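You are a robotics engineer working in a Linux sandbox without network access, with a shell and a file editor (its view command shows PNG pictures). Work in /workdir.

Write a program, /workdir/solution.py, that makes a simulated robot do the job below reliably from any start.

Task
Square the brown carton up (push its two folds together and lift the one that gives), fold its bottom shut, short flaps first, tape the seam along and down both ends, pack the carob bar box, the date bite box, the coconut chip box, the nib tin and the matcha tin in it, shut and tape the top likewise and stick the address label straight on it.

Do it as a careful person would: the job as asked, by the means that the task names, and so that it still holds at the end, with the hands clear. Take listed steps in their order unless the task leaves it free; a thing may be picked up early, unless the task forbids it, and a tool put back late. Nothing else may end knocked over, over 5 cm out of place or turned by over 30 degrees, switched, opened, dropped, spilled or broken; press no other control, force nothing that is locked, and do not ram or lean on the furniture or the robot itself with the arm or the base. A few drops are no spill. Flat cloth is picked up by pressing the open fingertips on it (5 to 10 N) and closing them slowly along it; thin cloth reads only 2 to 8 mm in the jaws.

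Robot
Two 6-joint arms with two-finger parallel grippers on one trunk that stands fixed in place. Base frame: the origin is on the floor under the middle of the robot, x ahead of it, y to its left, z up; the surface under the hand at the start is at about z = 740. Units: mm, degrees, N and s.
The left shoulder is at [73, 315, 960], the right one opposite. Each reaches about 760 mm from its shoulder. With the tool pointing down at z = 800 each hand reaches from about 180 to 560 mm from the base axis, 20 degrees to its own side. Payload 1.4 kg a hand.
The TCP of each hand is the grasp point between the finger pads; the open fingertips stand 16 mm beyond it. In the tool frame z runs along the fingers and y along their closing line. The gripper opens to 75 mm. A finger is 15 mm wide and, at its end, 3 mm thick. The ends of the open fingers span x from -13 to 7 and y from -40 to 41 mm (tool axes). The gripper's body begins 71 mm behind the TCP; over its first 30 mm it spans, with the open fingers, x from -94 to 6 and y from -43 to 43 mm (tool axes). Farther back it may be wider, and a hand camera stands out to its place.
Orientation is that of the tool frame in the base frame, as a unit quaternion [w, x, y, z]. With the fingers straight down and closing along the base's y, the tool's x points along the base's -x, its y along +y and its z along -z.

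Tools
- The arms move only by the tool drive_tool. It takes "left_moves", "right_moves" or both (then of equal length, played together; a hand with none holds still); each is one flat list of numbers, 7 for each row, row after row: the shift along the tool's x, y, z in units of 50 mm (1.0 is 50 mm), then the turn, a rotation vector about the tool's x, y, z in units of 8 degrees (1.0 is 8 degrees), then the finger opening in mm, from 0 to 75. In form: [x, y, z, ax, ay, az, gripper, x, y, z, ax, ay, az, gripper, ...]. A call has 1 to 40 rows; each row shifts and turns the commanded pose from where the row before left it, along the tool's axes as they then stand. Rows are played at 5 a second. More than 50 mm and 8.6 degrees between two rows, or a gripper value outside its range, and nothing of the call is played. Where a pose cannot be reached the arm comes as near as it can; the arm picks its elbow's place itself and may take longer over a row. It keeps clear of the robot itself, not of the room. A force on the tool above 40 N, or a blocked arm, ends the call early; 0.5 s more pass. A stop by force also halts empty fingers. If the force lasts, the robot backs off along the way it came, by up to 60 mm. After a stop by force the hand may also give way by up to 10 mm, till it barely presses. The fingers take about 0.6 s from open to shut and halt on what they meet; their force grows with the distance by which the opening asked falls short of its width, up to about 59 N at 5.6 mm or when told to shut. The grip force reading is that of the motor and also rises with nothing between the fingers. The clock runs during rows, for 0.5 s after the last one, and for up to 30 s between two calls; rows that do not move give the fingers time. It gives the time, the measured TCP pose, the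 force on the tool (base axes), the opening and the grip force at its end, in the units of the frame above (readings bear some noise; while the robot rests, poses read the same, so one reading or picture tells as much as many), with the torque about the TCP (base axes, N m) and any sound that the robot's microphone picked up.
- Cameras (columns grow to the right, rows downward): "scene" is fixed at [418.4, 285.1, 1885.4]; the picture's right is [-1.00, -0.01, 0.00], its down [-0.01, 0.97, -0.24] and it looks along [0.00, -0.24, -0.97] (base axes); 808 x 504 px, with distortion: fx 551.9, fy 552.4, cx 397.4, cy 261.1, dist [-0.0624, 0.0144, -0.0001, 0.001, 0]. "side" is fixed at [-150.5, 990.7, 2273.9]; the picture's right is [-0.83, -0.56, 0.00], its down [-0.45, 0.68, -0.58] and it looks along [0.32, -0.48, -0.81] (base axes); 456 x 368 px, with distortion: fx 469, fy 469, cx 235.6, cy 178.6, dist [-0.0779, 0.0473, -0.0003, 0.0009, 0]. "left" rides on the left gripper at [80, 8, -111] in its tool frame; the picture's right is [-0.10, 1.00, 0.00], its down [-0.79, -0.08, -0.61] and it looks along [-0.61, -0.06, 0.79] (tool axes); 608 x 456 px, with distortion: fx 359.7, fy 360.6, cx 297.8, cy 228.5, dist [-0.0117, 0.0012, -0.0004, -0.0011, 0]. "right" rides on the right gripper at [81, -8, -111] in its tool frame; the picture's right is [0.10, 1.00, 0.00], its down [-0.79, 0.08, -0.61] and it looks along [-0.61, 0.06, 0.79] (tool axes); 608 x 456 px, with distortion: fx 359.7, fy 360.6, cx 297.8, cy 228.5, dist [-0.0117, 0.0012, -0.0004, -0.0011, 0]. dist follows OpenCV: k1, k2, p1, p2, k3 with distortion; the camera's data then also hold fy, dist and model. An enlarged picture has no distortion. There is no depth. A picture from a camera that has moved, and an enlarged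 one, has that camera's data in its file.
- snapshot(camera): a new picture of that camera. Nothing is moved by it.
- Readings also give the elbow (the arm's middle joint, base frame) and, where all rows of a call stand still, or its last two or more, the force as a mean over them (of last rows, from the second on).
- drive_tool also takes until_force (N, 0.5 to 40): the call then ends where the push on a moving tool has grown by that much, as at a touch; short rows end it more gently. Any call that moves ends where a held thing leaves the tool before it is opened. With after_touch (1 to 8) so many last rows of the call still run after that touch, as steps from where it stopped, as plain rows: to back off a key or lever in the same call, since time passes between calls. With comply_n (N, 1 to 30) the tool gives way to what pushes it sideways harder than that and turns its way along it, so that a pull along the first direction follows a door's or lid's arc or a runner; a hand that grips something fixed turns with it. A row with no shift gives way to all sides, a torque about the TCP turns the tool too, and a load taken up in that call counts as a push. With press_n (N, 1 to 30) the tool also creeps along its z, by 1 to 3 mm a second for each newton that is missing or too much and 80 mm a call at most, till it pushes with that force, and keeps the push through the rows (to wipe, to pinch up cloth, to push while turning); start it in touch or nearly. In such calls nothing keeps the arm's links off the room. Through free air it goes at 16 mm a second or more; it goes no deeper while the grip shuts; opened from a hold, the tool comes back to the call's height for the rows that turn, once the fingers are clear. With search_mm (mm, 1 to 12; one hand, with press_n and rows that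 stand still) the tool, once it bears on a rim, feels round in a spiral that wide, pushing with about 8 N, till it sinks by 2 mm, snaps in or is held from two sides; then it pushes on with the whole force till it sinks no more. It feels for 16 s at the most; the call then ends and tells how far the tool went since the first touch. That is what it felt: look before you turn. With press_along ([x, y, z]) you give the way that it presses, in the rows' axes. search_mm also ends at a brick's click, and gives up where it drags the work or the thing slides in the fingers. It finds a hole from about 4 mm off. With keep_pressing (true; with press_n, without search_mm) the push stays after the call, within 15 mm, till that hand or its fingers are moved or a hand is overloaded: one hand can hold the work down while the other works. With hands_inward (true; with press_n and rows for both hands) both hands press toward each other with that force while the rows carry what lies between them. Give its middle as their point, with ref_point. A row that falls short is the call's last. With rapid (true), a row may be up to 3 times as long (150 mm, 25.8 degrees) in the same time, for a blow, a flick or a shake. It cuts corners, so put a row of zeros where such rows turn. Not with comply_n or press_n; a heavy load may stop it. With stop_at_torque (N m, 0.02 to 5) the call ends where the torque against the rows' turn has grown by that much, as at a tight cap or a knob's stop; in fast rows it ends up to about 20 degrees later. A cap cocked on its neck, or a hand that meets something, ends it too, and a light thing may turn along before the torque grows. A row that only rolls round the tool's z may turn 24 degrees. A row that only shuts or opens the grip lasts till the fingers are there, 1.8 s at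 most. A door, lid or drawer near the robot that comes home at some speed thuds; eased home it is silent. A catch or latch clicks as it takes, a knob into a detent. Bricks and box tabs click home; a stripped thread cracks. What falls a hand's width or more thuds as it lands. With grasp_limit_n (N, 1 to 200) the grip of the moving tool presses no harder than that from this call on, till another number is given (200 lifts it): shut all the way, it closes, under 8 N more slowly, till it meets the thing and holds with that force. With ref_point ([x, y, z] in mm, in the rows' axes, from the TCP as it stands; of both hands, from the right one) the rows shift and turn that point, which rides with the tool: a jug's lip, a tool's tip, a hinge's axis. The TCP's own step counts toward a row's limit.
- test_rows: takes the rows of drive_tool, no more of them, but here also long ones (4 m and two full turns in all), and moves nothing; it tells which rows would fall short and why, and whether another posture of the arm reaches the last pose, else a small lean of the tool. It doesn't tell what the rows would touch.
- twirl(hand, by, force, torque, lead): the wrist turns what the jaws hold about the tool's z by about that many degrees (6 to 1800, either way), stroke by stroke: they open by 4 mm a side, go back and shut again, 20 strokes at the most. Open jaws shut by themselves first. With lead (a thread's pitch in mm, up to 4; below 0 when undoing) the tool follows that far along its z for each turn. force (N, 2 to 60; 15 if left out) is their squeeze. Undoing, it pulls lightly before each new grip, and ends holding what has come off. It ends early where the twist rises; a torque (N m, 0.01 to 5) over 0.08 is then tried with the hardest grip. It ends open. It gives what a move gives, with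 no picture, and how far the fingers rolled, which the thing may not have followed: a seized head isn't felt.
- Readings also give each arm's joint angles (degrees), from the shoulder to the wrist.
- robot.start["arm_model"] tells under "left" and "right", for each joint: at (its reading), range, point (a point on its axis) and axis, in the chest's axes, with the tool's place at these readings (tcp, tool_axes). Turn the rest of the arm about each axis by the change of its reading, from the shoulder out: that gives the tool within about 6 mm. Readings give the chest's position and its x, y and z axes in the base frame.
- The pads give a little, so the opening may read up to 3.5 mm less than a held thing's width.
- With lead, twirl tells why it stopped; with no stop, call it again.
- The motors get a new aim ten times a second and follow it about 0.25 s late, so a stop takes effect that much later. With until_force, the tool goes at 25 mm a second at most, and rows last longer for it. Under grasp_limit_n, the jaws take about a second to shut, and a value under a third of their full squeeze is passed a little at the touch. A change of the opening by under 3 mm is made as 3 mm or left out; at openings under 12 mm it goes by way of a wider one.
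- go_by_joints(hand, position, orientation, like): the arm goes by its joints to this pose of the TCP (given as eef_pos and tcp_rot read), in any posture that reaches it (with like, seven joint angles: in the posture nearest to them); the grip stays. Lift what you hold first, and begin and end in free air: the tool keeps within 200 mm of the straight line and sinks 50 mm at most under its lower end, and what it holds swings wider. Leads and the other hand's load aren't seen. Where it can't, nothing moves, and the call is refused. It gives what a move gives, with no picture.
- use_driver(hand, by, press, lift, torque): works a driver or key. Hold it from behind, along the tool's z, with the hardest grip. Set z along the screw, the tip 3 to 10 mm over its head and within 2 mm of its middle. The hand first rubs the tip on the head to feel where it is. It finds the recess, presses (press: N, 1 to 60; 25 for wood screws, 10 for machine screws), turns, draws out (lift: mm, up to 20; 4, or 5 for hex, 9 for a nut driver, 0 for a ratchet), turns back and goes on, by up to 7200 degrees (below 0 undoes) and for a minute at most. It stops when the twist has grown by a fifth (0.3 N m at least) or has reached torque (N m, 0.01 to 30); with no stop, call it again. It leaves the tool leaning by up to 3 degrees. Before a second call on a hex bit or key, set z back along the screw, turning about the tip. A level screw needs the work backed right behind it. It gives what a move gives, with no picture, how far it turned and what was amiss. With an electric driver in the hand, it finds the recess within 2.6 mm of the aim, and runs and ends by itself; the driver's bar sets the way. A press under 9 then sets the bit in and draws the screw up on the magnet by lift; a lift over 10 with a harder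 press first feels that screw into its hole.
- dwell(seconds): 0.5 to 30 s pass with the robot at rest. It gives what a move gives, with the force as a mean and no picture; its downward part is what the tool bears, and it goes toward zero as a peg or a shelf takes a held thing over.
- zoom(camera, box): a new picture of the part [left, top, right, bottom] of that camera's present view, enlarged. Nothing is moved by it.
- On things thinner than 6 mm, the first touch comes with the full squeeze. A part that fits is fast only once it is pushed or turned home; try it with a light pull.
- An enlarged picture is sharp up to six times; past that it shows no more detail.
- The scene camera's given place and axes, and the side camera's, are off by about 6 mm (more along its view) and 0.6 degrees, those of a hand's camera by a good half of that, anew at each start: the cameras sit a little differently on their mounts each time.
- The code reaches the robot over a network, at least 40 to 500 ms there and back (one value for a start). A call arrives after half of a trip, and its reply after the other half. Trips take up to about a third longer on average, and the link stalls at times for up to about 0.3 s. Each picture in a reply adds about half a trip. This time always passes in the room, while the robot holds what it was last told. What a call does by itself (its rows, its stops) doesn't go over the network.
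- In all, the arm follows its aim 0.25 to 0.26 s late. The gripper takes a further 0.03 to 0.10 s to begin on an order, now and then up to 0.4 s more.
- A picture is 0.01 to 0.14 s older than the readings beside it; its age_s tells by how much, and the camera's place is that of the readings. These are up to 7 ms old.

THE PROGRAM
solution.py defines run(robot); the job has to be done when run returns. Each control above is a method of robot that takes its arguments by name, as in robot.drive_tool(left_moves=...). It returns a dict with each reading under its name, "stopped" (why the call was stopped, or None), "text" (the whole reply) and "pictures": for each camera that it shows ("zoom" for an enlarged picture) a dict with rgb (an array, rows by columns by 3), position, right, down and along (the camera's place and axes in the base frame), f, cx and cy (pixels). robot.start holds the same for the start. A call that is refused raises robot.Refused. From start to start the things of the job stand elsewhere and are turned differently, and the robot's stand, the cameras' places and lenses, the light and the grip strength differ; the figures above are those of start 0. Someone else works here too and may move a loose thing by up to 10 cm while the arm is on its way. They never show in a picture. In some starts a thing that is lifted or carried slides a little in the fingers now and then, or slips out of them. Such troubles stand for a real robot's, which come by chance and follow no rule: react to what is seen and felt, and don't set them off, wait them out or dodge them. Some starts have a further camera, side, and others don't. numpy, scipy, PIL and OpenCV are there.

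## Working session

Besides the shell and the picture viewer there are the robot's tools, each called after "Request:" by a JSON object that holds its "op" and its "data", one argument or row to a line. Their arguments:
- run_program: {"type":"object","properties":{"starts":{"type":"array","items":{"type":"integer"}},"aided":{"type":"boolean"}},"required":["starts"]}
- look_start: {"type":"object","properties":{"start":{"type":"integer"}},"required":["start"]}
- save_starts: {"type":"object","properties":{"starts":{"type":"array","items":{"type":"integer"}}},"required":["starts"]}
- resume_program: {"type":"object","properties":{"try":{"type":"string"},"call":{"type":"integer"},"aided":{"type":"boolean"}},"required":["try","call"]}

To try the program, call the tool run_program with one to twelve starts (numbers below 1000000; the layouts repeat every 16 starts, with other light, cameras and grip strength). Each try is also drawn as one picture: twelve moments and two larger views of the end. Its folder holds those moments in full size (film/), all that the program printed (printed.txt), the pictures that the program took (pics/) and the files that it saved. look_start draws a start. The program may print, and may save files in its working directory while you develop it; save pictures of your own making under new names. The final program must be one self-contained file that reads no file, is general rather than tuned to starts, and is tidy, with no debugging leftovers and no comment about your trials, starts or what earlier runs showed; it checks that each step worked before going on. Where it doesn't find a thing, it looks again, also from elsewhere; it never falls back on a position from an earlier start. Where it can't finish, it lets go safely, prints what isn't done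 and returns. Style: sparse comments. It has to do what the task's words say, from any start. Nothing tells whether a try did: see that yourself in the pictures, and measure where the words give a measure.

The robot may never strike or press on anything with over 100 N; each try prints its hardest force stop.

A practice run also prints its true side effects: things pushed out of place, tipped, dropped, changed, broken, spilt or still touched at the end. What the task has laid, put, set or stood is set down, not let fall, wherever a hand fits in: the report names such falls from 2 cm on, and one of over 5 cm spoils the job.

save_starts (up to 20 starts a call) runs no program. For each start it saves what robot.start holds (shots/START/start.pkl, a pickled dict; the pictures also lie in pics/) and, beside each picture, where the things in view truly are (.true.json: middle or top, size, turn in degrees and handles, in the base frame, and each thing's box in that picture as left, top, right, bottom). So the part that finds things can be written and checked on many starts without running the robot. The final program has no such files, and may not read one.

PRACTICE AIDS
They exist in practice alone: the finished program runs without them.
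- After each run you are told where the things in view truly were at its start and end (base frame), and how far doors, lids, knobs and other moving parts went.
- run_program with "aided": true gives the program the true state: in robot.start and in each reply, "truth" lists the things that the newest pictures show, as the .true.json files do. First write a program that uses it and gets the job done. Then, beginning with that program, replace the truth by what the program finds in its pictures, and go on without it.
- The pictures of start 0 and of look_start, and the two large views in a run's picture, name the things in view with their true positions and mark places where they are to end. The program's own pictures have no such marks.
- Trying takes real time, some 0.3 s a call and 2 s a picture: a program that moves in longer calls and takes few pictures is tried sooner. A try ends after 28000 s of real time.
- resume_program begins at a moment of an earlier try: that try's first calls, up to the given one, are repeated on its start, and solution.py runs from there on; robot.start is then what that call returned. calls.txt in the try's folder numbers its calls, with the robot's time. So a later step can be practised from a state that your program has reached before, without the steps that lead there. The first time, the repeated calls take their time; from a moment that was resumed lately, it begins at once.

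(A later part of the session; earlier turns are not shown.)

View /workdir/runs/118_start9/film.png

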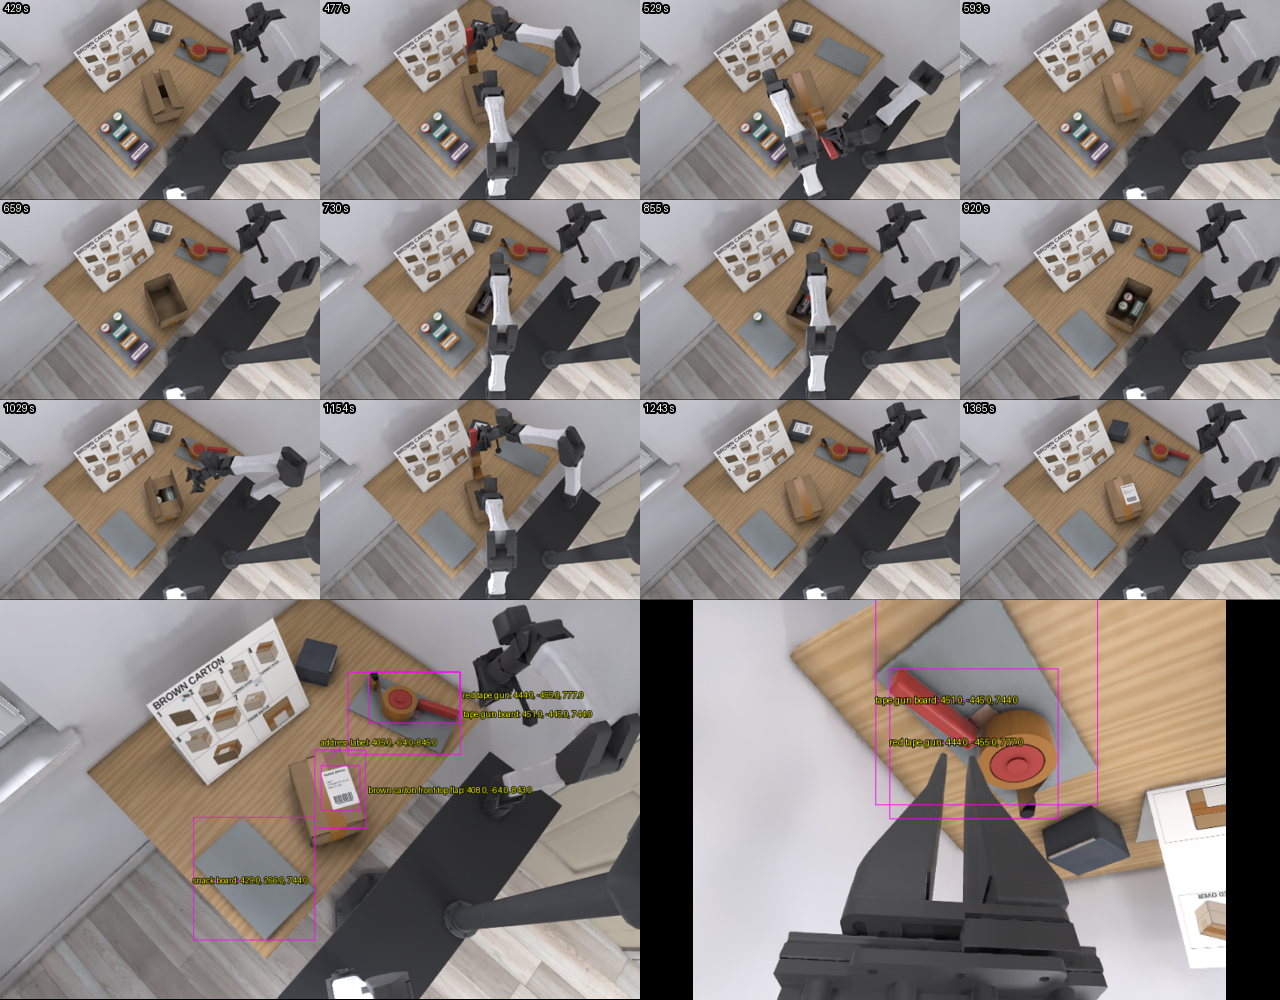

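```bash
cd /workdir; cat src/c1_view.py
```

```text
class View:
    """A picture with its camera."""

    def __init__(self, picture):
        self.rgb = picture["rgb"]
        self.size = V(*self.rgb.shape[1::-1])
        self.position, self.axes = V(*picture["position"]), V(picture["right"], picture["down"], picture["along"]).T
        self.focal, self.centre = V(picture["f"], picture.get("fy") or picture["f"]), V(picture["cx"], picture["cy"])
        self.dist = np.zeros(5) if picture.get("dist") is None else V(*picture["dist"])
        r, g, b = np.log(self.rgb.astype(np.float32) + 6).transpose(2, 0, 1)
        self.colour = np.dstack([(r + g + b) / 3, r - b, 2 * g - r - b])  # brightness, warmth, greenness
        warmth, greenness = cv2.blur(self.colour[..., 1:], (3, 3)).transpose(2, 0, 1)
        brown = (warmth > 0.3) & (np.abs(greenness) < 0.35)
        self.wood = np.median(warmth[brown]) if brown.any() else 0.6
        self.brown = (warmth > 0.5 * self.wood) & (np.abs(greenness - 0.1) < 0.4)
        grey = cv2.morphologyEx((warmth < 0.5 * self.wood).astype(np.uint8), cv2.MORPH_OPEN, np.ones((13, 13)))
        self.clear = 1 - cv2.dilate(grey, np.ones((9, 9))).astype(np.float32)  # away from grey things
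        self.near_brown = cv2.dilate(self.brown.astype(np.float32), np.ones((7, 7)))
        self.open = np.ones_like(self.clear)  # not behind the robot

    def project(self, points):
        d = (np.asarray(points, float) - self.position) @ self.axes
        x, y = np.moveaxis(d[..., :2] / np.maximum(d[..., 2:], 1), -1, 0)
        k1, k2, p1, p2, k3 = self.dist
        r = np.minimum(x * x + y * y, 2)
        g = 1 + r * (k1 + r * (k2 + r * k3))
        return self.centre + self.focal * np.stack([x * g + 2 * p1 * x * y + p2 * (r + 2 * x * x),
                                                    y * g + 2 * p2 * x * y + p1 * (r + 2 * y * y)], -1)

    def rays(self, pixels):
        n = (np.asarray(pixels, float) - self.centre) / self.focal
        n = cv2.undistortPoints(n.reshape(-1, 1, 2), np.eye(3), self.dist).reshape(n.shape)
        return n @ self.axes[:, :2].T + self.axes[:, 2]

    def on_plane(self, pixels, z):
        d = self.rays(pixels)
        return self.position + d * ((z - self.position[2]) / np.minimum(d[..., 2:], -1e-3))

    def scale(self, point):
        """Pixels to a millimetre."""
        return self.focal[0] / np.maximum((point - self.position) @ self.axes[:, 2], 1)

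    def inside(self, pixels, border=0):
        return np.all((pixels >= border) & (pixels <= self.size - 1 - border), -1)

    def sample(self, image, pixels):
        flat = pixels.reshape(len(pixels), -1, 2).astype(np.float32)
        values = cv2.remap(image, flat, None, cv2.INTER_LINEAR, borderMode=cv2.BORDER_REPLICATE)
        return values.reshape(pixels.shape[:-1] + image.shape[2:])

    def cover(self, chain, opening, own=False):
        """Marks what an arm hides; of its own arm a hand's camera sees only the gripper."""
        *points, p, R = chain
        w = opening / 2
        solids = [[(x, s * y, z) for xs, ys, z in (((-9, 8), (w - 1, w + 5), 18), ((-94, 8), (w - 3, w + 30), -68)) for x in xs for y in ys]
                  for s in (1, -1)] + [[(x, y, z) for x in (-94, 10) for y in (-48, 48) for z in (-68, -95)]]
        for solid in solids:
            corners = p + V(*solid) @ R.T
            if own or self.scale(corners).max() < 5:
                outline = np.clip(self.project(corners), -3000, 3000).astype(np.int32)
                cv2.fillConvexPoly(self.open, cv2.convexHull(outline), 0)
        for centre, radius in [] if own else spheres(chain):
            if self.scale(centre) < 5:
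                u, v = np.clip(self.project(centre), -3000, 3000)
                cv2.circle(self.open, (int(u), int(v)), int(radius * self.scale(centre)), 0, -1)
        self.clear *= self.open

    def hue(self, angle, least=0.15):
        """How strongly each pixel has the colour that lies at this angle from warm towards green."""
        along, across = (self.colour[..., 1:] @ rz(angle)[:2, :2].astype(np.float32)).transpose(2, 0, 1)
        return np.clip((along - np.abs(across) - least) / 0.35, 0, 1)

    def plan(self, image, centre, half, step):
        """The image as it lies on the level plane through centre; rows run along y, columns along x."""
        ticks = np.arange(-(half // step), half // step + 1) * step
        pixels = self.project(centre + np.stack([*np.meshgrid(ticks, ticks), np.zeros((len(ticks),) * 2)], -1))
        blur = max(1, round(step * self.scale(centre)))
        return self.sample(cv2.blur(image, (blur | 1, blur | 1)), pixels), self.sample(self.open, pixels) * self.inside(pixels)


def spheres(chain):
    a, b, c, w, p, R = chain
    stations = (a, b, c, w, p + R @ V(-44, 0, -105))
    return [(point, 48) for line in zip(stations, stations[1:]) for point in np.linspace(*line, 8)] + [
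        (p + R @ V(x, 0, -115), 22) for x in (20, 50, 80)]


def block(xs, ys, zs):
    return V(*[(x, y, z) for x in xs for y in ys for z in zs])


def drum(x, y, radius, zs):
    return V(*[(x + radius * np.cos(a), y + radius * np.sin(a), z) for a in rad(np.arange(0, 360, 15)) for z in zs])


class Pattern:
    """Convex solids that stand out in an image, less their holes, which do not; both within the outline count."""

    def __init__(self, solids, holes=(), border=6):
        self.solids, self.holes, self.border = solids, holes, border
        corners = np.vstack(solids)
        self.height, self.radius = corners[:, 2].max(), np.hypot(*corners[:, :2].T).max() + border

    def stencil(self, view, place, step):
        centre, outlines = place.at(0, 0, self.height), []
        for solid in (*self.solids, *self.holes):
            ray = place.origin + solid @ place.axes.T - view.position
            outlines.append((view.position + ray * (centre[2] - view.position[2]) / ray[:, 2:] - centre)[:, :2] / step)
        n = int(min(max(np.abs(o).max() for o in outlines) + self.border / step + 2, 2 * self.radius / step))
        inner = np.zeros((2 * n + 1,) * 2, np.uint8)
        for i, outline in enumerate(outlines):
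            hull = cv2.convexHull(np.round((outline + n) * 8).astype(np.int32))
            cv2.fillConvexPoly(inner, hull, 1 if i < len(self.solids) else 2, shift=3)
        near = cv2.distanceTransform((inner == 0).astype(np.uint8), cv2.DIST_L2, 3) <= self.border / step
        return (inner == 1).astype(np.float32), (near & (inner != 1)).astype(np.float32)

    def search(self, view, image, guess, radius, turns, step):
        """Best place within radius of the guess, and its contrast from 0 to 1."""
        values, known = view.plan(image, guess.at(0, 0, self.height), radius + 1.3 * self.radius, step)
        known = known.astype(np.float32)
        n, k, best = len(known) // 2, int(radius // step), (-9, guess)
        window = (slice(n - k, n + k + 1),) * 2
        for turn in turns:
            means = []
            for zone, unseen in zip(self.stencil(view, guess.moved(yaw=turn), step), (0.45, 0.4)):
                total, seen = (cv2.filter2D(a, -1, zone / zone.sum(), borderType=cv2.BORDER_CONSTANT)[window]
                               for a in (values * known, known))
                means.append((total + 0.3 * unseen * (1 - seen)) / (seen + 0.3 * (1 - seen)))
            score = means[0] - means[1]
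            row, column = np.unravel_index(np.argmax(score), score.shape)
            if score[row, column] > best[0]:
                best = score[row, column], Place(*guess.origin[:2] + step * V(column - k, row - k), guess.yaw + turn)
        return best[::-1]

    def find(self, view, image, guess, radius, degrees):
        for radius, degrees, step, pitch in ((radius, degrees, 2 if radius < 200 else 3, 200 / self.radius),
                                             (12, min(degrees, 7), 1, 70 / self.radius)):
            guess, score = self.search(view, image, guess, radius, grid((degrees, pitch))[:, 0], step)
        return guess, score


def pieces(lines, length=25):
    """Cuts lines (start, end, width) into short pieces. A width above zero means a dark line, else an edge."""
    ends, widths = [], []
    for a, b, width in lines:
        points = np.linspace(a, b, max(1, round(np.linalg.norm(np.subtract(b, a)) / length)) + 1)
        ends += zip(points, points[1:])
        widths += [width] * (len(points) - 1)
    return np.array(ends), V(*widths)


class Match:
    """How strongly a picture shows each piece of a model, at each distance across it. Model maps numbers to pieces.

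    Without a list of the pieces that are shown, the model lies flat, and grey things are taken to hide it.
    """

    def __init__(self, view, model, widths, numbers, reach, shown=None):
        ends = model(numbers)
        uv = view.project(ends)
        along = uv[:, 1] - uv[:, 0]
        length = np.linalg.norm(along, axis=1)
        self.normal = along[:, ::-1] * V(1, -1) / np.maximum(length, 1e-6)[:, None]
        self.middle, self.reach = uv.mean(1), reach
        self.slope = np.stack([np.sum((view.project(model(numbers + d)).mean(1) - self.middle) * self.normal, 1) / 0.1
                               for d in 0.1 * np.eye(len(numbers))], 1)
        self.offsets = np.arange(-reach, reach + 1)
        grid = (uv[:, 0, None, None] + np.linspace(0.06, 0.94, 20)[:, None] * along[:, None, None]
                + self.offsets[:, None, None] * self.normal[:, None, None])
        profile = view.sample(view.colour, grid).mean(2)
        sharp, soft = (ndimage.gaussian_filter1d(profile, sigma, axis=1, order=1) for sigma in (0.8, 2.5))
        strength = np.maximum(np.linalg.norm(sharp * V(1, 2, 2), axis=2) - np.linalg.norm(soft * V(1, 2, 2), axis=2), 0)
        strength /= strength + 0.008
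        for i in np.flatnonzero(widths):
            sigma = np.clip(0.45 * widths[i] * view.scale(ends[i, 0]), 1, 6)
            dark = np.maximum(ndimage.gaussian_filter1d(profile[i, :, 0], sigma, order=2, truncate=5) * sigma ** 2, 0)
            strength[i] = (dark / (dark + 0.015) if widths[i] < 5 else 3 * dark ** 2 / (dark ** 2 + 0.15 ** 2))
        mask, shown = (view.clear, True) if shown is None else (view.open, shown)
        self.seen = (view.sample(mask, grid) * view.inside(grid)).min(2) * ((length > 6) & shown)[:, None]
        self.strength = strength * self.seen * view.sample(view.near_brown, grid).mean(2)

    def at(self, changes, table):
        index = np.clip(np.round(changes @ self.slope.T).astype(int) + self.reach, 0, 2 * self.reach)
        return table[np.arange(len(table)), index]

    def best(self, changes, blur):
        table = ndimage.gaussian_filter1d(ndimage.maximum_filter1d(self.strength, 2 * int(blur) + 1, axis=1), blur, axis=1)
        return changes[np.argmax(self.at(changes, table).sum(-1))]

    def targets(self, change, sigma):
        """For each piece the distance of the nearest edge, and the trust in it."""
        weight = self.strength ** 3 * np.exp(-0.5 * ((self.offsets - (self.slope @ change)[:, None]) / sigma) ** 2)
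        total = weight.sum(1)
        return weight @ self.offsets / (total + 1e-9), total / (total + 0.25)

    def refine(self, spread, lead, sigmas):
        """Change of the numbers that fits best; spread is their uncertainty, lead what they have moved already."""
        change = np.zeros(len(spread))
        for sigma in sigmas:
            target, trust = self.targets(change, sigma)
            J = self.slope * trust[:, None] / 4
            change = np.linalg.solve(J.T @ self.slope + np.diag(spread ** -2.0), J.T @ target - lead / spread ** 2)
        return change

    def score(self):
        near = slice(self.reach - 2, self.reach + 3)
        seen = self.seen[:, self.reach]
        return np.minimum(self.strength[:, near].max(1), 1) @ seen / max(seen.sum(), 12)


def grid(*axes):
    """All changes within the given (limit, step) pairs."""
    steps = [np.arange(-(limit // step), limit // step + 1) * step for limit, step in axes]
    return np.stack(np.meshgrid(*steps), -1).reshape(-1, len(axes))


def flat_lines():
    def height(y):
        return np.interp(y, [-40, 110], [12.6, 7.2])

    lines = [((-47, 110), (47, 110), 0), ((-51, -260), (51, -260), 0), ((-47, -40), (47, -40), 3)]
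    for s in (1, -1):
        lines += [((47 * s, 107), (122 * s, 107), 0), ((51 * s, -257), (126 * s, -257), 0), ((51 * s, -40), (122 * s, -40), 6),
                  ((122 * s, -37), (122 * s, 107), 0), ((126 * s, -257), (126 * s, -43), 0),
                  ((47 * s, -37), (47 * s, 107), 3), ((50.7 * s, -257), (50.7 * s, -43), 3)]
    return pieces([(V(*a, height(a[1])), V(*b, height(b[1])), width) for a, b, width in lines])


FLAT_ENDS, FLAT_WIDTHS = flat_lines()
```

```bash
cd /workdir; cat src/c2_eyes.py
```

```text
TALL, SHORT = 179.0, 106.0  # height of the shut end, bottom up and bottom down
BOARD = 8
# Width, length and height of the goods, and their hues
GOODS = {"carob bar box": ((50, 120, 32), -90), "date bite box": ((48, 95, 36), 14), "coconut chip box": ((45, 90, 36), 132),
         "nib tin": ((54, 54, 38), -36), "matcha tin": ((54, 54, 38), 72)}
RED = -38
GUN = Pattern([drum(37, 8.5, 36, [57]), block((-152, -23), (-28.5, -6.5), (22, 52))])
LABEL = Pattern([block((-57, 57), (-38, 38), [75])], border=12)
SLOTS = Pattern([block((51 * s, 122 * s), (-3, 3), [12]) for s in (1, -1)])


def good_pattern(name):
    w, l, h = GOODS[name][0]
    zs = (BOARD + 4, BOARD + h)
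    if w == l:
        return Pattern([drum(0, 0, w / 2, zs)], [drum(0, 0, 0.41 * w, zs[1:])])
    return Pattern([block((-w / 2, w / 2), (-l / 2, l / 2), zs)], [block((-0.3 * w, 0.3 * w), (-0.43 * l, 0.43 * l), zs[1:])])


def see_good(view, name, guess, radius):
    (w, l, _), hue = GOODS[name]
    least = 0.8 * view.wood if 0 < hue < 30 else 0.15
    place, score = good_pattern(name).find(view, view.hue(hue, least), guess, radius, 0 if w == l else 90 if radius > 60 else 25)
    square = heading(place.origin - shoulder("left")) + 90
    return Place(*place.origin[:2], square if w == l else square + wrap(place.yaw - square - 10, 180) + 10), score


def see_gun(view, guess, radius):
    place, score = GUN.find(view, view.hue(RED, 0.3), guess, radius, 180 if radius > 200 else 35)
    return Place(*place.origin[:2], wrap(place.yaw)), score


def see_label(view, guess, radius):
    """The label's x points from its overhanging end to the feeder."""
    light = cv2.morphologyEx(view.colour[..., 0], cv2.MORPH_CLOSE, np.ones((int(4 * view.scale(guess.origin)) | 1,) * 2))
    level = np.median(light[view.brown]) if view.brown.any() else np.median(light)
    white = np.clip((light - level + 0.5) / 0.6, 0, 1) * np.clip((0.8 * view.wood - np.abs(view.colour[..., 1])) / 0.12, 0, 1)
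    place, score = LABEL.find(view, white.astype(np.float32), guess, radius, 90 if radius > 60 else 20)
    away = heading(place.origin - shoulder("right"))
    return Place(*place.origin[:2], wrap(place.yaw - away, 180) + away), score


def fit_flat(view, guess, radius, degrees, scaled=False):
    """Place of the flat carton, how well it shows, and by what share it looks too large."""
    def model(n):
        return guess.at(n[0], n[1], 0) + FLAT_ENDS * (1 + n[3] / 100) @ rz(guess.yaw + n[2]).T

    scale, n = view.scale(guess.origin), np.zeros(4)
    coarse = Match(view, model, FLAT_WIDTHS, n, int(scale * (1.5 * radius + 5 * degrees)) + 8)
    n = coarse.best(grid((radius, 2), (radius, 2), (degrees, 0.7), (0, 1)), 2 * scale)
    for sigmas in ((4, 3, 3, 2), (2, 1.5, 1.5)):
        n = n + Match(view, model, FLAT_WIDTHS, n, 12).refine(V(20, 20, 5, 2 if scaled else 0.01), n * V(0, 0, 0, 1), sigmas)
    return guess.moved(*n[:3]), Match(view, model, FLAT_WIDTHS, n, 6).score(), n[3] / 100


def find_flat(view, guess, radius):
    light, size = view.colour[..., 0], int(12 * view.scale(guess.origin)) | 1
    dark = cv2.morphologyEx(light, cv2.MORPH_BLACKHAT, np.ones((size, size)))
    among_card = cv2.blur(view.brown.astype(np.float32), (3 * size, 3 * size)) > 0.6
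    slots = SLOTS.find(view, np.clip(dark / 0.8, 0, 1) * among_card, guess, radius, 90)[0]
    place, score, _ = max((fit_flat(view, slots.moved(yaw=turn).moved(y=40), 10, 2) for turn in (0, 180)), key=lambda fit: fit[1])
    return Place(*place.origin[:2], wrap(place.yaw)), score


def outline(face):
    return [(a, b, 0) for a, b in zip(face, np.roll(face, -1, 0))]


def standing(top, shear, angles):
    """Faces and lines of the standing carton; the flaps are the far and near long ones, then the left and right short ones."""
    faces, lines = [], []
    for (out, half, wide, hinge), angle in zip(((V(1, 0, 0), 77, 107, 2), (V(-1, 0, 0), 77, 107, 2),
                                               (V(0, 1, 0), 112, 72, 5.7), (V(0, -1, 0), 112, 72, 5.7)), angles):
        across, foot, edge = np.cross(UP, out), out * (half + 1), out * half + UP * (top - hinge)
        tip = edge + 75 * (np.cos(rad(angle)) * UP - np.sin(rad(angle)) * out)
        wall = V(*[foot + s * (wide + 6) * across + z * UP for s, z in ((-1, top - hinge), (-1, 0), (1, 0), (1, top - hinge))])
        flap = V(edge - wide * across, tip - wide * across, tip + wide * across, edge + wide * across)
        faces += [wall, flap]
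        lines += outline(wall)[1:] + outline(flap)[:3]
    skew = V((1, np.sin(rad(shear)), 0), (0, 1, 0), (0, 0, 1))
    ends, widths = pieces(lines)
    return V(*faces) @ skew, ends @ skew, widths


def shut(top, shear):
    """Faces and lines of the carton with its upper end shut."""
    ring = V((78, 113, 0), (-78, 113, 0), (-78, -113, 0), (78, -113, 0)) @ V((1, np.sin(rad(shear)), 0), (0, 1, 0), (0, 0, 1))
    lid = ring + (top - 1) * UP
    walls = [V(a, b, b + (top - 1) * UP, a + (top - 1) * UP) for a, b in zip(ring, np.roll(ring, -1, 0))]
    return V(lid, *walls), *pieces([line for wall in walls for line in outline(wall)[:3]])


def lying(angle):
    """Faces and lines of the opened carton that lies on a long wall."""
    rise = 150 * V(0, -np.cos(rad(angle)), np.sin(rad(angle))) + 3.5 * UP
    ring, x = [V(0, 111, 0), V(0, -111, 0), V(0, -111, 0) + rise, V(0, 111, 0) + rise], V(1, 0, 0)
    faces = V(*[(a - 124 * x, a + 124 * x, b + 124 * x, b - 124 * x) for a, b in zip(ring, np.roll(ring, -1, 0))])
    lines = []
    for s in (1, -1):
        lines += [(rise + a, rise + b, width) for a, b, width in (
            (V(126 * s, -107, 0), V(126 * s, 107, 0), 0), (V(50.7 * s, -107, 0), V(50.7 * s, 107, 0), 3),
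            (V(-50, 111 * s, 0), V(50, 111 * s, 0), 0), (V(51, 107 * s, 0), V(126, 107 * s, 0), 0),
            (V(-51, 107 * s, 0), V(-126, 107 * s, 0), 0))]
        lines += [(V(-124, 112 * s, 1), V(124, 112 * s, 1), 0), (V(126 * s, -107, 2), V(126 * s, 107, 2), 0)]
        lines += [(V(122 * s, y, 3), V(122 * s, y, -6) + rise, 0) for y in (111, -111)]
    return faces, *pieces(lines)


def unhidden(eye, points, faces):
    ray = eye - points
    ray /= np.linalg.norm(ray, axis=1)[:, None]
    shown = np.ones(len(points), bool)
    for corner, u, _, v in faces:
        normal = np.cross(u - corner, v - corner)
        distance = (corner - points) @ normal / (ray @ normal + 1e-9)
        hit = (points + distance[:, None] * ray - corner) @ np.linalg.pinv(V(u - corner, v - corner))
        shown &= ~((distance > 8) & np.all((hit > 0) & (hit < 1), 1))
    return shown


class Solid:
    """Fits a carton to a view. Its numbers are x, y and yaw from the guess, then those of its shape."""

    def __init__(self, view, shape, guess, numbers):
        self.view, self.shape, self.guess, self.start = view, shape, guess, np.r_[0, 0, 0, numbers].astype(float)
        self.n, self.scale = self.start.copy(), view.scale(guess.origin + 100 * UP)

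    def placed(self, n):
        place = self.guess.moved(*n[:3])
        faces, ends, widths = self.shape(*n[3:])
        return place.origin + faces @ place.axes.T, place.origin + ends @ place.axes.T, widths

    def match(self, n, mm):
        faces, ends, widths = self.placed(n)
        shown = unhidden(self.view.position, ends.mean(1), faces)
        return Match(self.view, lambda m: self.placed(m)[1], widths, n, int(mm * self.scale) + 4, shown)

    def locate(self, radius, degrees):
        changes = grid((radius, 3), (radius, 3), (degrees, 1.5))
        changes = np.c_[changes, np.zeros((len(changes), len(self.n) - 3))]
        self.n += self.match(self.n, 1.5 * radius + 2.5 * degrees).best(changes, 3 * self.scale)

    def scan(self, i, values):
        """Tries the values for one number, with a slight liking for the expected one."""
        def worth(value):
            match = self.match(np.where(np.arange(len(self.n)) == i, value, self.n), 3)
            moving = np.abs(match.slope[:, i]) > 0
            return match.strength[moving].max(1).sum() / (match.seen[moving].max(1).sum() + 3) - min(0.05, 0.003 * abs(value - self.start[i]))

        self.n[i] = max(values, key=worth)

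    def refine(self, spread):
        for sigmas in ((3, 2.5, 2), (2, 1.5, 1.5)):
            self.n += self.match(self.n, 8).refine(np.r_[8, 8, 3, spread], 0 * self.n, V(*sigmas) * self.scale)
        return self.guess.moved(*self.n[:3]), self.match(self.n, 3).score()


def fit_tube(view, guess, radius):
    solid = Solid(view, lying, guess, [90])
    solid.locate(radius, 15)
    place, score = solid.refine([4])
    return (place, solid.n[3]), score


def fit_box(view, guess, radius, top, likely):
    """Begins with the likely flaps, and with other shapes and turns only if they fit badly."""
    flaps = likely[0]
    shapes = [[0, *angles] for angles in likely] + [[-7, *flaps], [7, *flaps], [0, *flaps[:2], 0, 0], [0, 0, 0, 55, 55], [-20, 0, 0, 0, 0]]
    turns = (0, 36, -36, 72, -72)
    starts = [(0, shape) for shape in shapes] if radius < 100 else [(a, shape) for shape in shapes[:2] for a in turns]
    fits = []
    for turn, shape in starts:
        solid = Solid(view, lambda shear, *angles: standing(top, shear, angles), guess.moved(yaw=turn), shape)
        solid.locate(radius, 18)
        for stage in range(3):
            for i in range(4, 8) if stage else ():
                solid.scan(i, np.arange(-18, 91, 6))
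            solid.refine([3, 3, 3, 3, 3])
            solid.locate(6, 3)
            place, score = solid.refine([3, 4, 4, 4, 4])
            surprise = np.minimum(np.abs(solid.n[4:] - flaps), 20).sum()
            fits.append(((place, solid.n[3], solid.n[4:].copy()), score - 0.0006 * surprise))
        if max(score for _, score in fits) > 0.845:
            break
    return max(fits, key=lambda fit: fit[1])


def fit_shut(view, guess, radius, top):
    fits = []
    for shear in (0, -4, 4):
        solid = Solid(view, lambda shear: shut(top, shear), guess, [shear])
        solid.locate(radius, 18)
        fits.append(solid.refine([2]))
    return max(fits, key=lambda fit: fit[1])


def tape_share(view, box, top):
    """Along what share of the seam tape shows: a band that is unlike the card beside it, and no dark gap."""
    spots = V(*[[box.at(x, y, top) for x in (-55, -48, -8, -4, 0, 4, 8, 48, 55)] for y in range(-96, 97, 4)])
    pixels = view.project(spots)
    colour, seen = view.sample(view.colour, pixels), view.sample(view.open, pixels).min(1) > 0.5
    change = colour[:, 2:7] - np.median(colour[:, [0, 1, 7, 8]], axis=1)[:, None]
    taped = (np.linalg.norm(change.mean(1) * V(0.6, 1, 1), axis=1) > 0.045) & (change[..., 0].min(1) > -0.4)
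    return taped[seen].sum() / max(seen.sum(), 25)


def sight_flat(view, flat):
    """Finds the flat carton in a hand's picture; gives its points, and the picture's lines that they lie on."""
    ends = flat.origin + FLAT_ENDS @ flat.axes.T

    def model(n):
        return view.position + ((ends - view.position) @ view.axes - n[3:]) @ from_rotvec(n[:3]) @ view.axes.T

    n, still = np.zeros(6), (0, 1)
    n += Match(view, model, FLAT_WIDTHS, n, 90).best(grid((11, 0.5), (11, 0.5), (9, 1), still, still, still), 3)
    n += Match(view, model, FLAT_WIDTHS, n, 30).best(grid((1.5, 0.3), (1.5, 0.3), (2, 0.5), still, still, (24, 4)), 2)
    rough = np.r_[n[:3], 0, 0, 0]
    for sigmas in ((6, 5, 4, 4, 3), (4, 3, 2.5, 2, 2), (2, 2, 1.5, 1.5)):
        n += Match(view, model, FLAT_WIDTHS, n, 16).refine(V(3, 3, 3, 15, 15, 15), n - rough, sigmas)
    match = Match(view, model, FLAT_WIDTHS, n, 8)
    offset, trust = match.targets(np.zeros(6), 1.5)
    if match.score() > 0.52 and trust.sum() > 15:
        return ends.mean(1), match.middle + offset[:, None] * match.normal, match.normal * np.sqrt(trust)[:, None]


def fit_build(hand, sightings):
    """The arm's build that explains the sightings (joints, view, points, pixels, normals), and each one's error in pixels."""
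    given = [(view.position, view.axes) for _, view, *_ in sightings]

    def errors(numbers):
        build = Build(hand, numbers)
        for (q, view, points, pixels, normals), camera in zip(sightings, given):
            view.position, view.axes = build.camera(q, *camera)
            yield np.sum((view.project(points) - pixels) * normals, 1)
            view.position, view.axes = camera

    fit = least_squares(lambda x: np.concatenate([*errors(x), 3 * x / Build.SPREAD]), np.zeros(18), loss="soft_l1",
                        f_scale=1.5, x_scale=Build.SPREAD, max_nfev=30)
    return Build(hand, fit.x), V(*[np.linalg.norm(e) / np.linalg.norm(s[4]) for e, s in zip(errors(fit.x), sightings)])


def vantages(hand, target, count):
    """Postures, as different as can be, in which the hand's camera looks at the target."""
    rng, found = np.random.default_rng(0), []
    for yaw, pitch, lean, roll, distance in rng.uniform((-135, -15, -30, -60, 240), (135, 40, 30, 60, 340), (1500, 5)):
        R = rz(yaw) @ ry(-pitch) @ rx(lean) @ DOWN @ rz(roll)
        p = target - R @ (V(80, 8 * SIDE[hand], -111) + distance * V(-0.39, 0, 0.92))
        q, room = ik(hand, p, R)
        if room > 12 and 865 < p[2] < 970 and 230 < p[0] < 510 and -130 < p[1] * SIDE[hand] < 330 and links(hand, q)[3][2] > 950:
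            found.append((p, R, q * V(2, 1, 1, 1, 1, 0.6)))
    chosen = found[:1]
    while len(chosen) < min(count, len(found)):
        chosen.append(max(found, key=lambda a: min(np.linalg.norm(a[2] - b[2]) for b in chosen)))
    return [(p, R, 75) for p, R, q in sorted(chosen, key=lambda a: a[2][5])]


def rim(xs, ys):
    corners = V((xs[0], ys[0]), (xs[1], ys[0]), (xs[1], ys[1]), (xs[0], ys[1]))
    return np.vstack([np.linspace(a, b, 16, endpoint=False) for a, b, _ in outline(corners)])


FLAT_RIM = rim((-125, 125), (-183, 183))


class Room:
    """The bare table, from a view in which the carton still lies flat."""
    CENTRE, HALF, STEP = V(450, -100, TABLE + 3), 700, 3

    def __init__(self, view, flat):
        brown, known = view.plan(view.brown.astype(np.float32), self.CENTRE, self.HALF, self.STEP)
        bare = ((brown > 0.5) & (known > 0.5)).astype(np.uint8)
        carton = cv2.fillConvexPoly(np.zeros_like(bare), cv2.convexHull(self.cells(flat.origin + FLAT_ENDS[:, 0] @ flat.axes.T)), 1)
        carton = cv2.dilate(carton, np.ones((3, 3)))
        parts = ndimage.label(cv2.morphologyEx(bare | carton, cv2.MORPH_OPEN, np.ones((4, 4))))[0]
        bare = parts == parts[tuple(self.cells(flat.origin)[::-1])]
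        wood = cv2.morphologyEx((bare & (carton == 0)).astype(np.uint8), cv2.MORPH_OPEN, np.ones((4, 4)))
        table = cv2.fillConvexPoly(np.zeros_like(carton), cv2.convexHull(cv2.findNonZero(wood)), 1)
        self.inland = (ndimage.distance_transform_edt(table) - ndimage.distance_transform_edt(1 - table)) * self.STEP
        taken = ndimage.binary_opening(~bare & (self.inland > 12) & (known > 0.5), np.ones((5, 5)))
        self.space = (ndimage.distance_transform_edt(~taken) - ndimage.distance_transform_edt(taken)) * self.STEP

    def cells(self, points):
        n = self.HALF // self.STEP
        return np.clip(np.round((points[..., :2] - self.CENTRE[:2]) / self.STEP) + n, 0, 2 * n).astype(np.int32)

    def least(self, chart, places, points):
        """Least value of the chart under the points, for each place (x, y, yaw)."""
        x, y, yaw = np.moveaxis(places[..., None], -2, 0)
        spots = x + 1j * y + np.exp(1j * rad(yaw)) * (points @ [1, 1j])
        cells = self.cells(np.stack([spots.real, spots.imag], -1))
        return chart[cells[..., 1], cells[..., 0]].min(-1)

    def slack(self, middles):
        """By how many millimetres the flat carton, with its middle at these places, lies well enough to be squared."""
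        yaw = middles[..., 2]
        x, y = middles[..., 0] - 75 * np.sin(rad(yaw)), middles[..., 1] + 75 * np.cos(rad(yaw))
        return np.min([self.least(self.space, middles, FLAT_RIM) - 2, self.least(self.space, middles, rim((-12, 12), (-204, 204))) - 5,
                       self.least(self.inland, middles, rim((-60, 60), (-215, 215))),
                       x - 358, 450 - x, y + 125, 100 - y, (492 + 1.9 * yaw - x - 0.9 * y) / 1.3,
                       3 * (yaw + 10 - np.maximum(y - 30, 0) / 8), 3 * (20 - yaw)], 0)

    def next_slide(self, middle):
        """End of the next straight slide on the way to a good place; None once the carton lies well."""
        here = middle.numbers()
        if self.slack(here) >= 0:
            return None
        ticks = [np.arange(low, high, step) + (at - low) % step for low, high, step, at in
                 zip((250, -330, -130), (560, 110, 130), (8, 8, 4), here)]
        places = np.stack(np.meshgrid(*ticks, indexing="ij"), -1)
        slack = np.stack([self.slack(part) for part in places])
        clearance = np.stack([self.least(self.space, part, FLAT_RIM) for part in places])
        overhang = np.stack([np.maximum(50 - self.least(self.inland, part, np.zeros((1, 2))), 0) for part in places])
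        toll, cost = 1 + np.maximum(10 - clearance, 0) ** 2 / 12 + overhang, 3 * np.maximum(18 - slack, 0) + 1e4 * (slack < 0)
        for _ in range(70):
            cost = np.minimum(cost, ndimage.minimum_filter(cost, 3, mode="nearest") + toll)
        at, steps = np.array([np.argmin(np.abs(t - v)) for t, v in zip(ticks, here)]), grid(*[(1, 1)] * 3)
        if cost[tuple(at)] > 1e4:
            raise Trouble("there is no room to square the carton")
        path = []
        while not path or cost[path[-1]] < 3 * max(18 - slack[path[-1]], 0) + 1e4 * (slack[path[-1]] < 0):
            near = np.clip(at + steps, 0, V(*cost.shape) - 1).astype(int)
            at = near[np.argmin(cost[tuple(near.T)] + 0.01 * np.abs(steps).sum(1))]
            path.append(tuple(at))
        for i, end in reversed(list(enumerate(path))):
            allowed = min(8, *(clearance[cell] for cell in path[:i + 1])) - 3
            line = np.linspace(here, places[end], 12)[1:]
            if i < 2 or (abs(line[-1, 2] - here[2]) <= 40 and self.least(self.space, line, FLAT_RIM).min() >= allowed):
                return Place(*places[end])

    def nearest(self, wish, points):
        """The place near the wished one at which the points have room."""
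        places = wish.numbers() + grid((45, 3), (60, 3), (0, 1))
        shortfall = np.maximum(22 - self.least(self.space, places, points), 0)
        return Place(*places[np.argmin(4 * shortfall + np.linalg.norm(places - wish.numbers(), axis=1))])


class Eyes:
    def __init__(self, arms):
        self.arms = arms
        pictures = arms.robot.start.get("pictures", {})
        self.fixed = {name: View(pictures[name]) for name in ("scene", "side") if name in pictures}
        self.shift = {name: np.zeros(3) for name in self.fixed}

    def look(self, camera, around=None, radius=0):
        arms, box = self.arms, None
        if around is not None:
            whole = self.fixed[camera]
            centre, half = whole.project(around - self.shift[camera]), radius * whole.scale(around)
            half = np.minimum(half * whole.size / whole.size[1], whole.size / 2)
            centre = np.clip(centre, half, whole.size - half)
            box = [int(v) for v in (*(centre - half), *(centre + half))]
        reply = arms.call("zoom", camera=camera, box=box) if box else arms.call("snapshot", camera=camera)
        view = View(reply["pictures"]["zoom" if box else camera])
        if camera in SIDE:
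            view.position, view.axes = arms.build[camera].camera(arms.joints(camera), view.position, view.axes)
        else:
            view.position = view.position + self.shift[camera]
        for h in SIDE:
            view.cover(arms.build[h].links(arms.joints(h)), arms.width(h), own=h == camera)
        return view

    def from_hand(self, target):
        """A view of the target from the nearer hand, held high."""
        hand = "left" if target[1] > 0 else "right"
        way = target - shoulder(hand)
        p = shoulder(hand) + rz(heading(way)) @ V(300, 0, 70)
        pitch = deg(np.arctan2(np.hypot(*way[:2]) - 230, 1130 - target[2])) - 24
        self.arms.go(hand, (p, rz(heading(way)) @ ry(-np.clip(pitch, 0, 40)) @ DOWN, None), by_joints=True, hold=4)
        view = self.look(hand)
        self.arms.park(hand)
        return view

    def seek(self, what, see, around, size, radius, least):
        """Looks for a thing near where it should be, then farther afield and from elsewhere."""
        wide = max(radius, 130)
        for camera, r in (("scene", radius), *((camera, wide) for camera in self.fixed), (None, wide)):
            view = self.look(camera, around, size + r) if camera else self.from_hand(around)
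            found, score = see(view, r)
            self.arms.job.saw(what, camera, view, found, score, least)
            if score > least:
                return found
        raise Trouble(f"the {what} was not found")

    def below(self, hand, see, guess, least):
        """Where a hand that is about to take a thing sees it; None if it has gone."""
        view = self.look(hand)
        found, score = see(view, guess, 45)
        self.arms.job.saw("below", hand, view, found, score, least, guess)
        return found if score > least else None

    def clear_the_view(self):
        """Chooses resting places from which the arms hide little of the table."""
        eye = self.fixed["scene"].position
        table = block(np.linspace(220, 640, 8), np.linspace(-570, 420, 16), (TABLE + 30,))
        points = np.vstack([table, block(np.linspace(270, 560, 6), np.linspace(-170, 150, 6), (TABLE + 250,))])
        rays = (points - eye) / np.linalg.norm(points - eye, axis=1)[:, None]
        for h, s in SIDE.items():
            def hidden(pose):
                centres, radii = zip(*spheres(links(h, ik(h, *pose)[0])))
                return (np.linalg.norm(np.cross((centres - eye)[:, None], rays), axis=2) < V(*radii)[:, None] + 15).any(0).sum()

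            places = [(a, shoulder(h) + rz(s * a) @ V(r, 0, 60)) for r in (235, 195, 160) for a in (12, 30, 50, 70)]
            poses = [(p, rz(s * a) @ ry(-15) @ DOWN) for a, p in places if p[1] > -445]
            self.arms.rest[h] = min(poses, key=hidden)

    def flat(self, guess, radius=30):
        return self.seek("flat carton", lambda view, r: find_flat(view, guess.moved(y=-40), r), guess.at(0, -75, 10), 190, radius, 0.58)

    def first_flat(self):
        """Finds the carton; its size tells how far off the cameras are, and the scene camera sets the frame for all."""
        flat = self.flat(self.flat(Place(420, -20, 0), 330))
        for camera in self.fixed:
            view = self.look(camera, flat.at(0, -75, 10), 230)
            seen, score, excess = fit_flat(view, flat, 45, 2, scaled=True)
            if score > 0.58:
                self.shift[camera] += excess * (seen.origin - view.position) + flat.origin - seen.origin
        return flat

    def calibrate(self, hand, flat):
        """Learns the arm's build from what its camera sees of the flat carton."""
        arms, sightings = self.arms, []
        arms.build[hand] = Build(hand)
        for pose in vantages(hand, flat.at(0, -75, 10), 10):
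            arms.go(hand, pose, by_joints=True, speed=45, spin=8, hold=3)
            view = self.look(hand)
            sighting = sight_flat(view, flat)
            if sighting:
                sightings.append((arms.joints(hand), view, *sighting))
        arms.park(hand)
        while len(sightings) >= 6:
            build, errors = fit_build(hand, sightings)
            if errors.max() < 2.5:
                self.arms.job.note("build", hand, len(sightings), errors * 10, build.numbers)
                arms.build[hand] = build
                arms.by_joints(hand, *arms.rest[hand])
                return True
            del sightings[np.argmax(errors)]
        return False

    def tube(self, guess):
        return self.seek("opened carton", lambda view, r: fit_tube(view, guess, r), guess.at(0, 0, 90), 160, 45, 0.6)

    def box(self, guess, top, likely):
        """Place of the standing carton, how far it is out of square, and the angles of its flaps."""
        return self.seek("carton", lambda view, r: fit_box(view, guess, r, top, likely), guess.at(0, 0, 0.7 * top), 145, 42, 0.74)

    def taped(self, guess, top):
        """Place of the shut carton, or None if no tape shows along its seam."""
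        def see(view, radius):
            box, score = fit_shut(view, guess, radius, top)
            return (box, tape_share(view, box, top)), score

        box, share = self.seek("shut carton", see, guess.at(0, 0, 0.7 * top), 145, 42, 0.68)
        return box if share > 0.8 else None

    def gun(self, guess, radius=40):
        return self.seek("tape gun", lambda view, r: see_gun(view, guess, r), guess.at(0, 0, 50), 150, radius, 0.55)

    def good(self, name, guess, radius=70):
        return self.seek(name, lambda view, r: see_good(view, name, guess, r), guess.at(0, 0, 40), 60, radius, 0.5)

    def label(self, guess, radius=70):
        return self.seek("address label", lambda view, r: see_label(view, guess, r), guess.at(0, 0, 75), 70, radius, 0.6)
```

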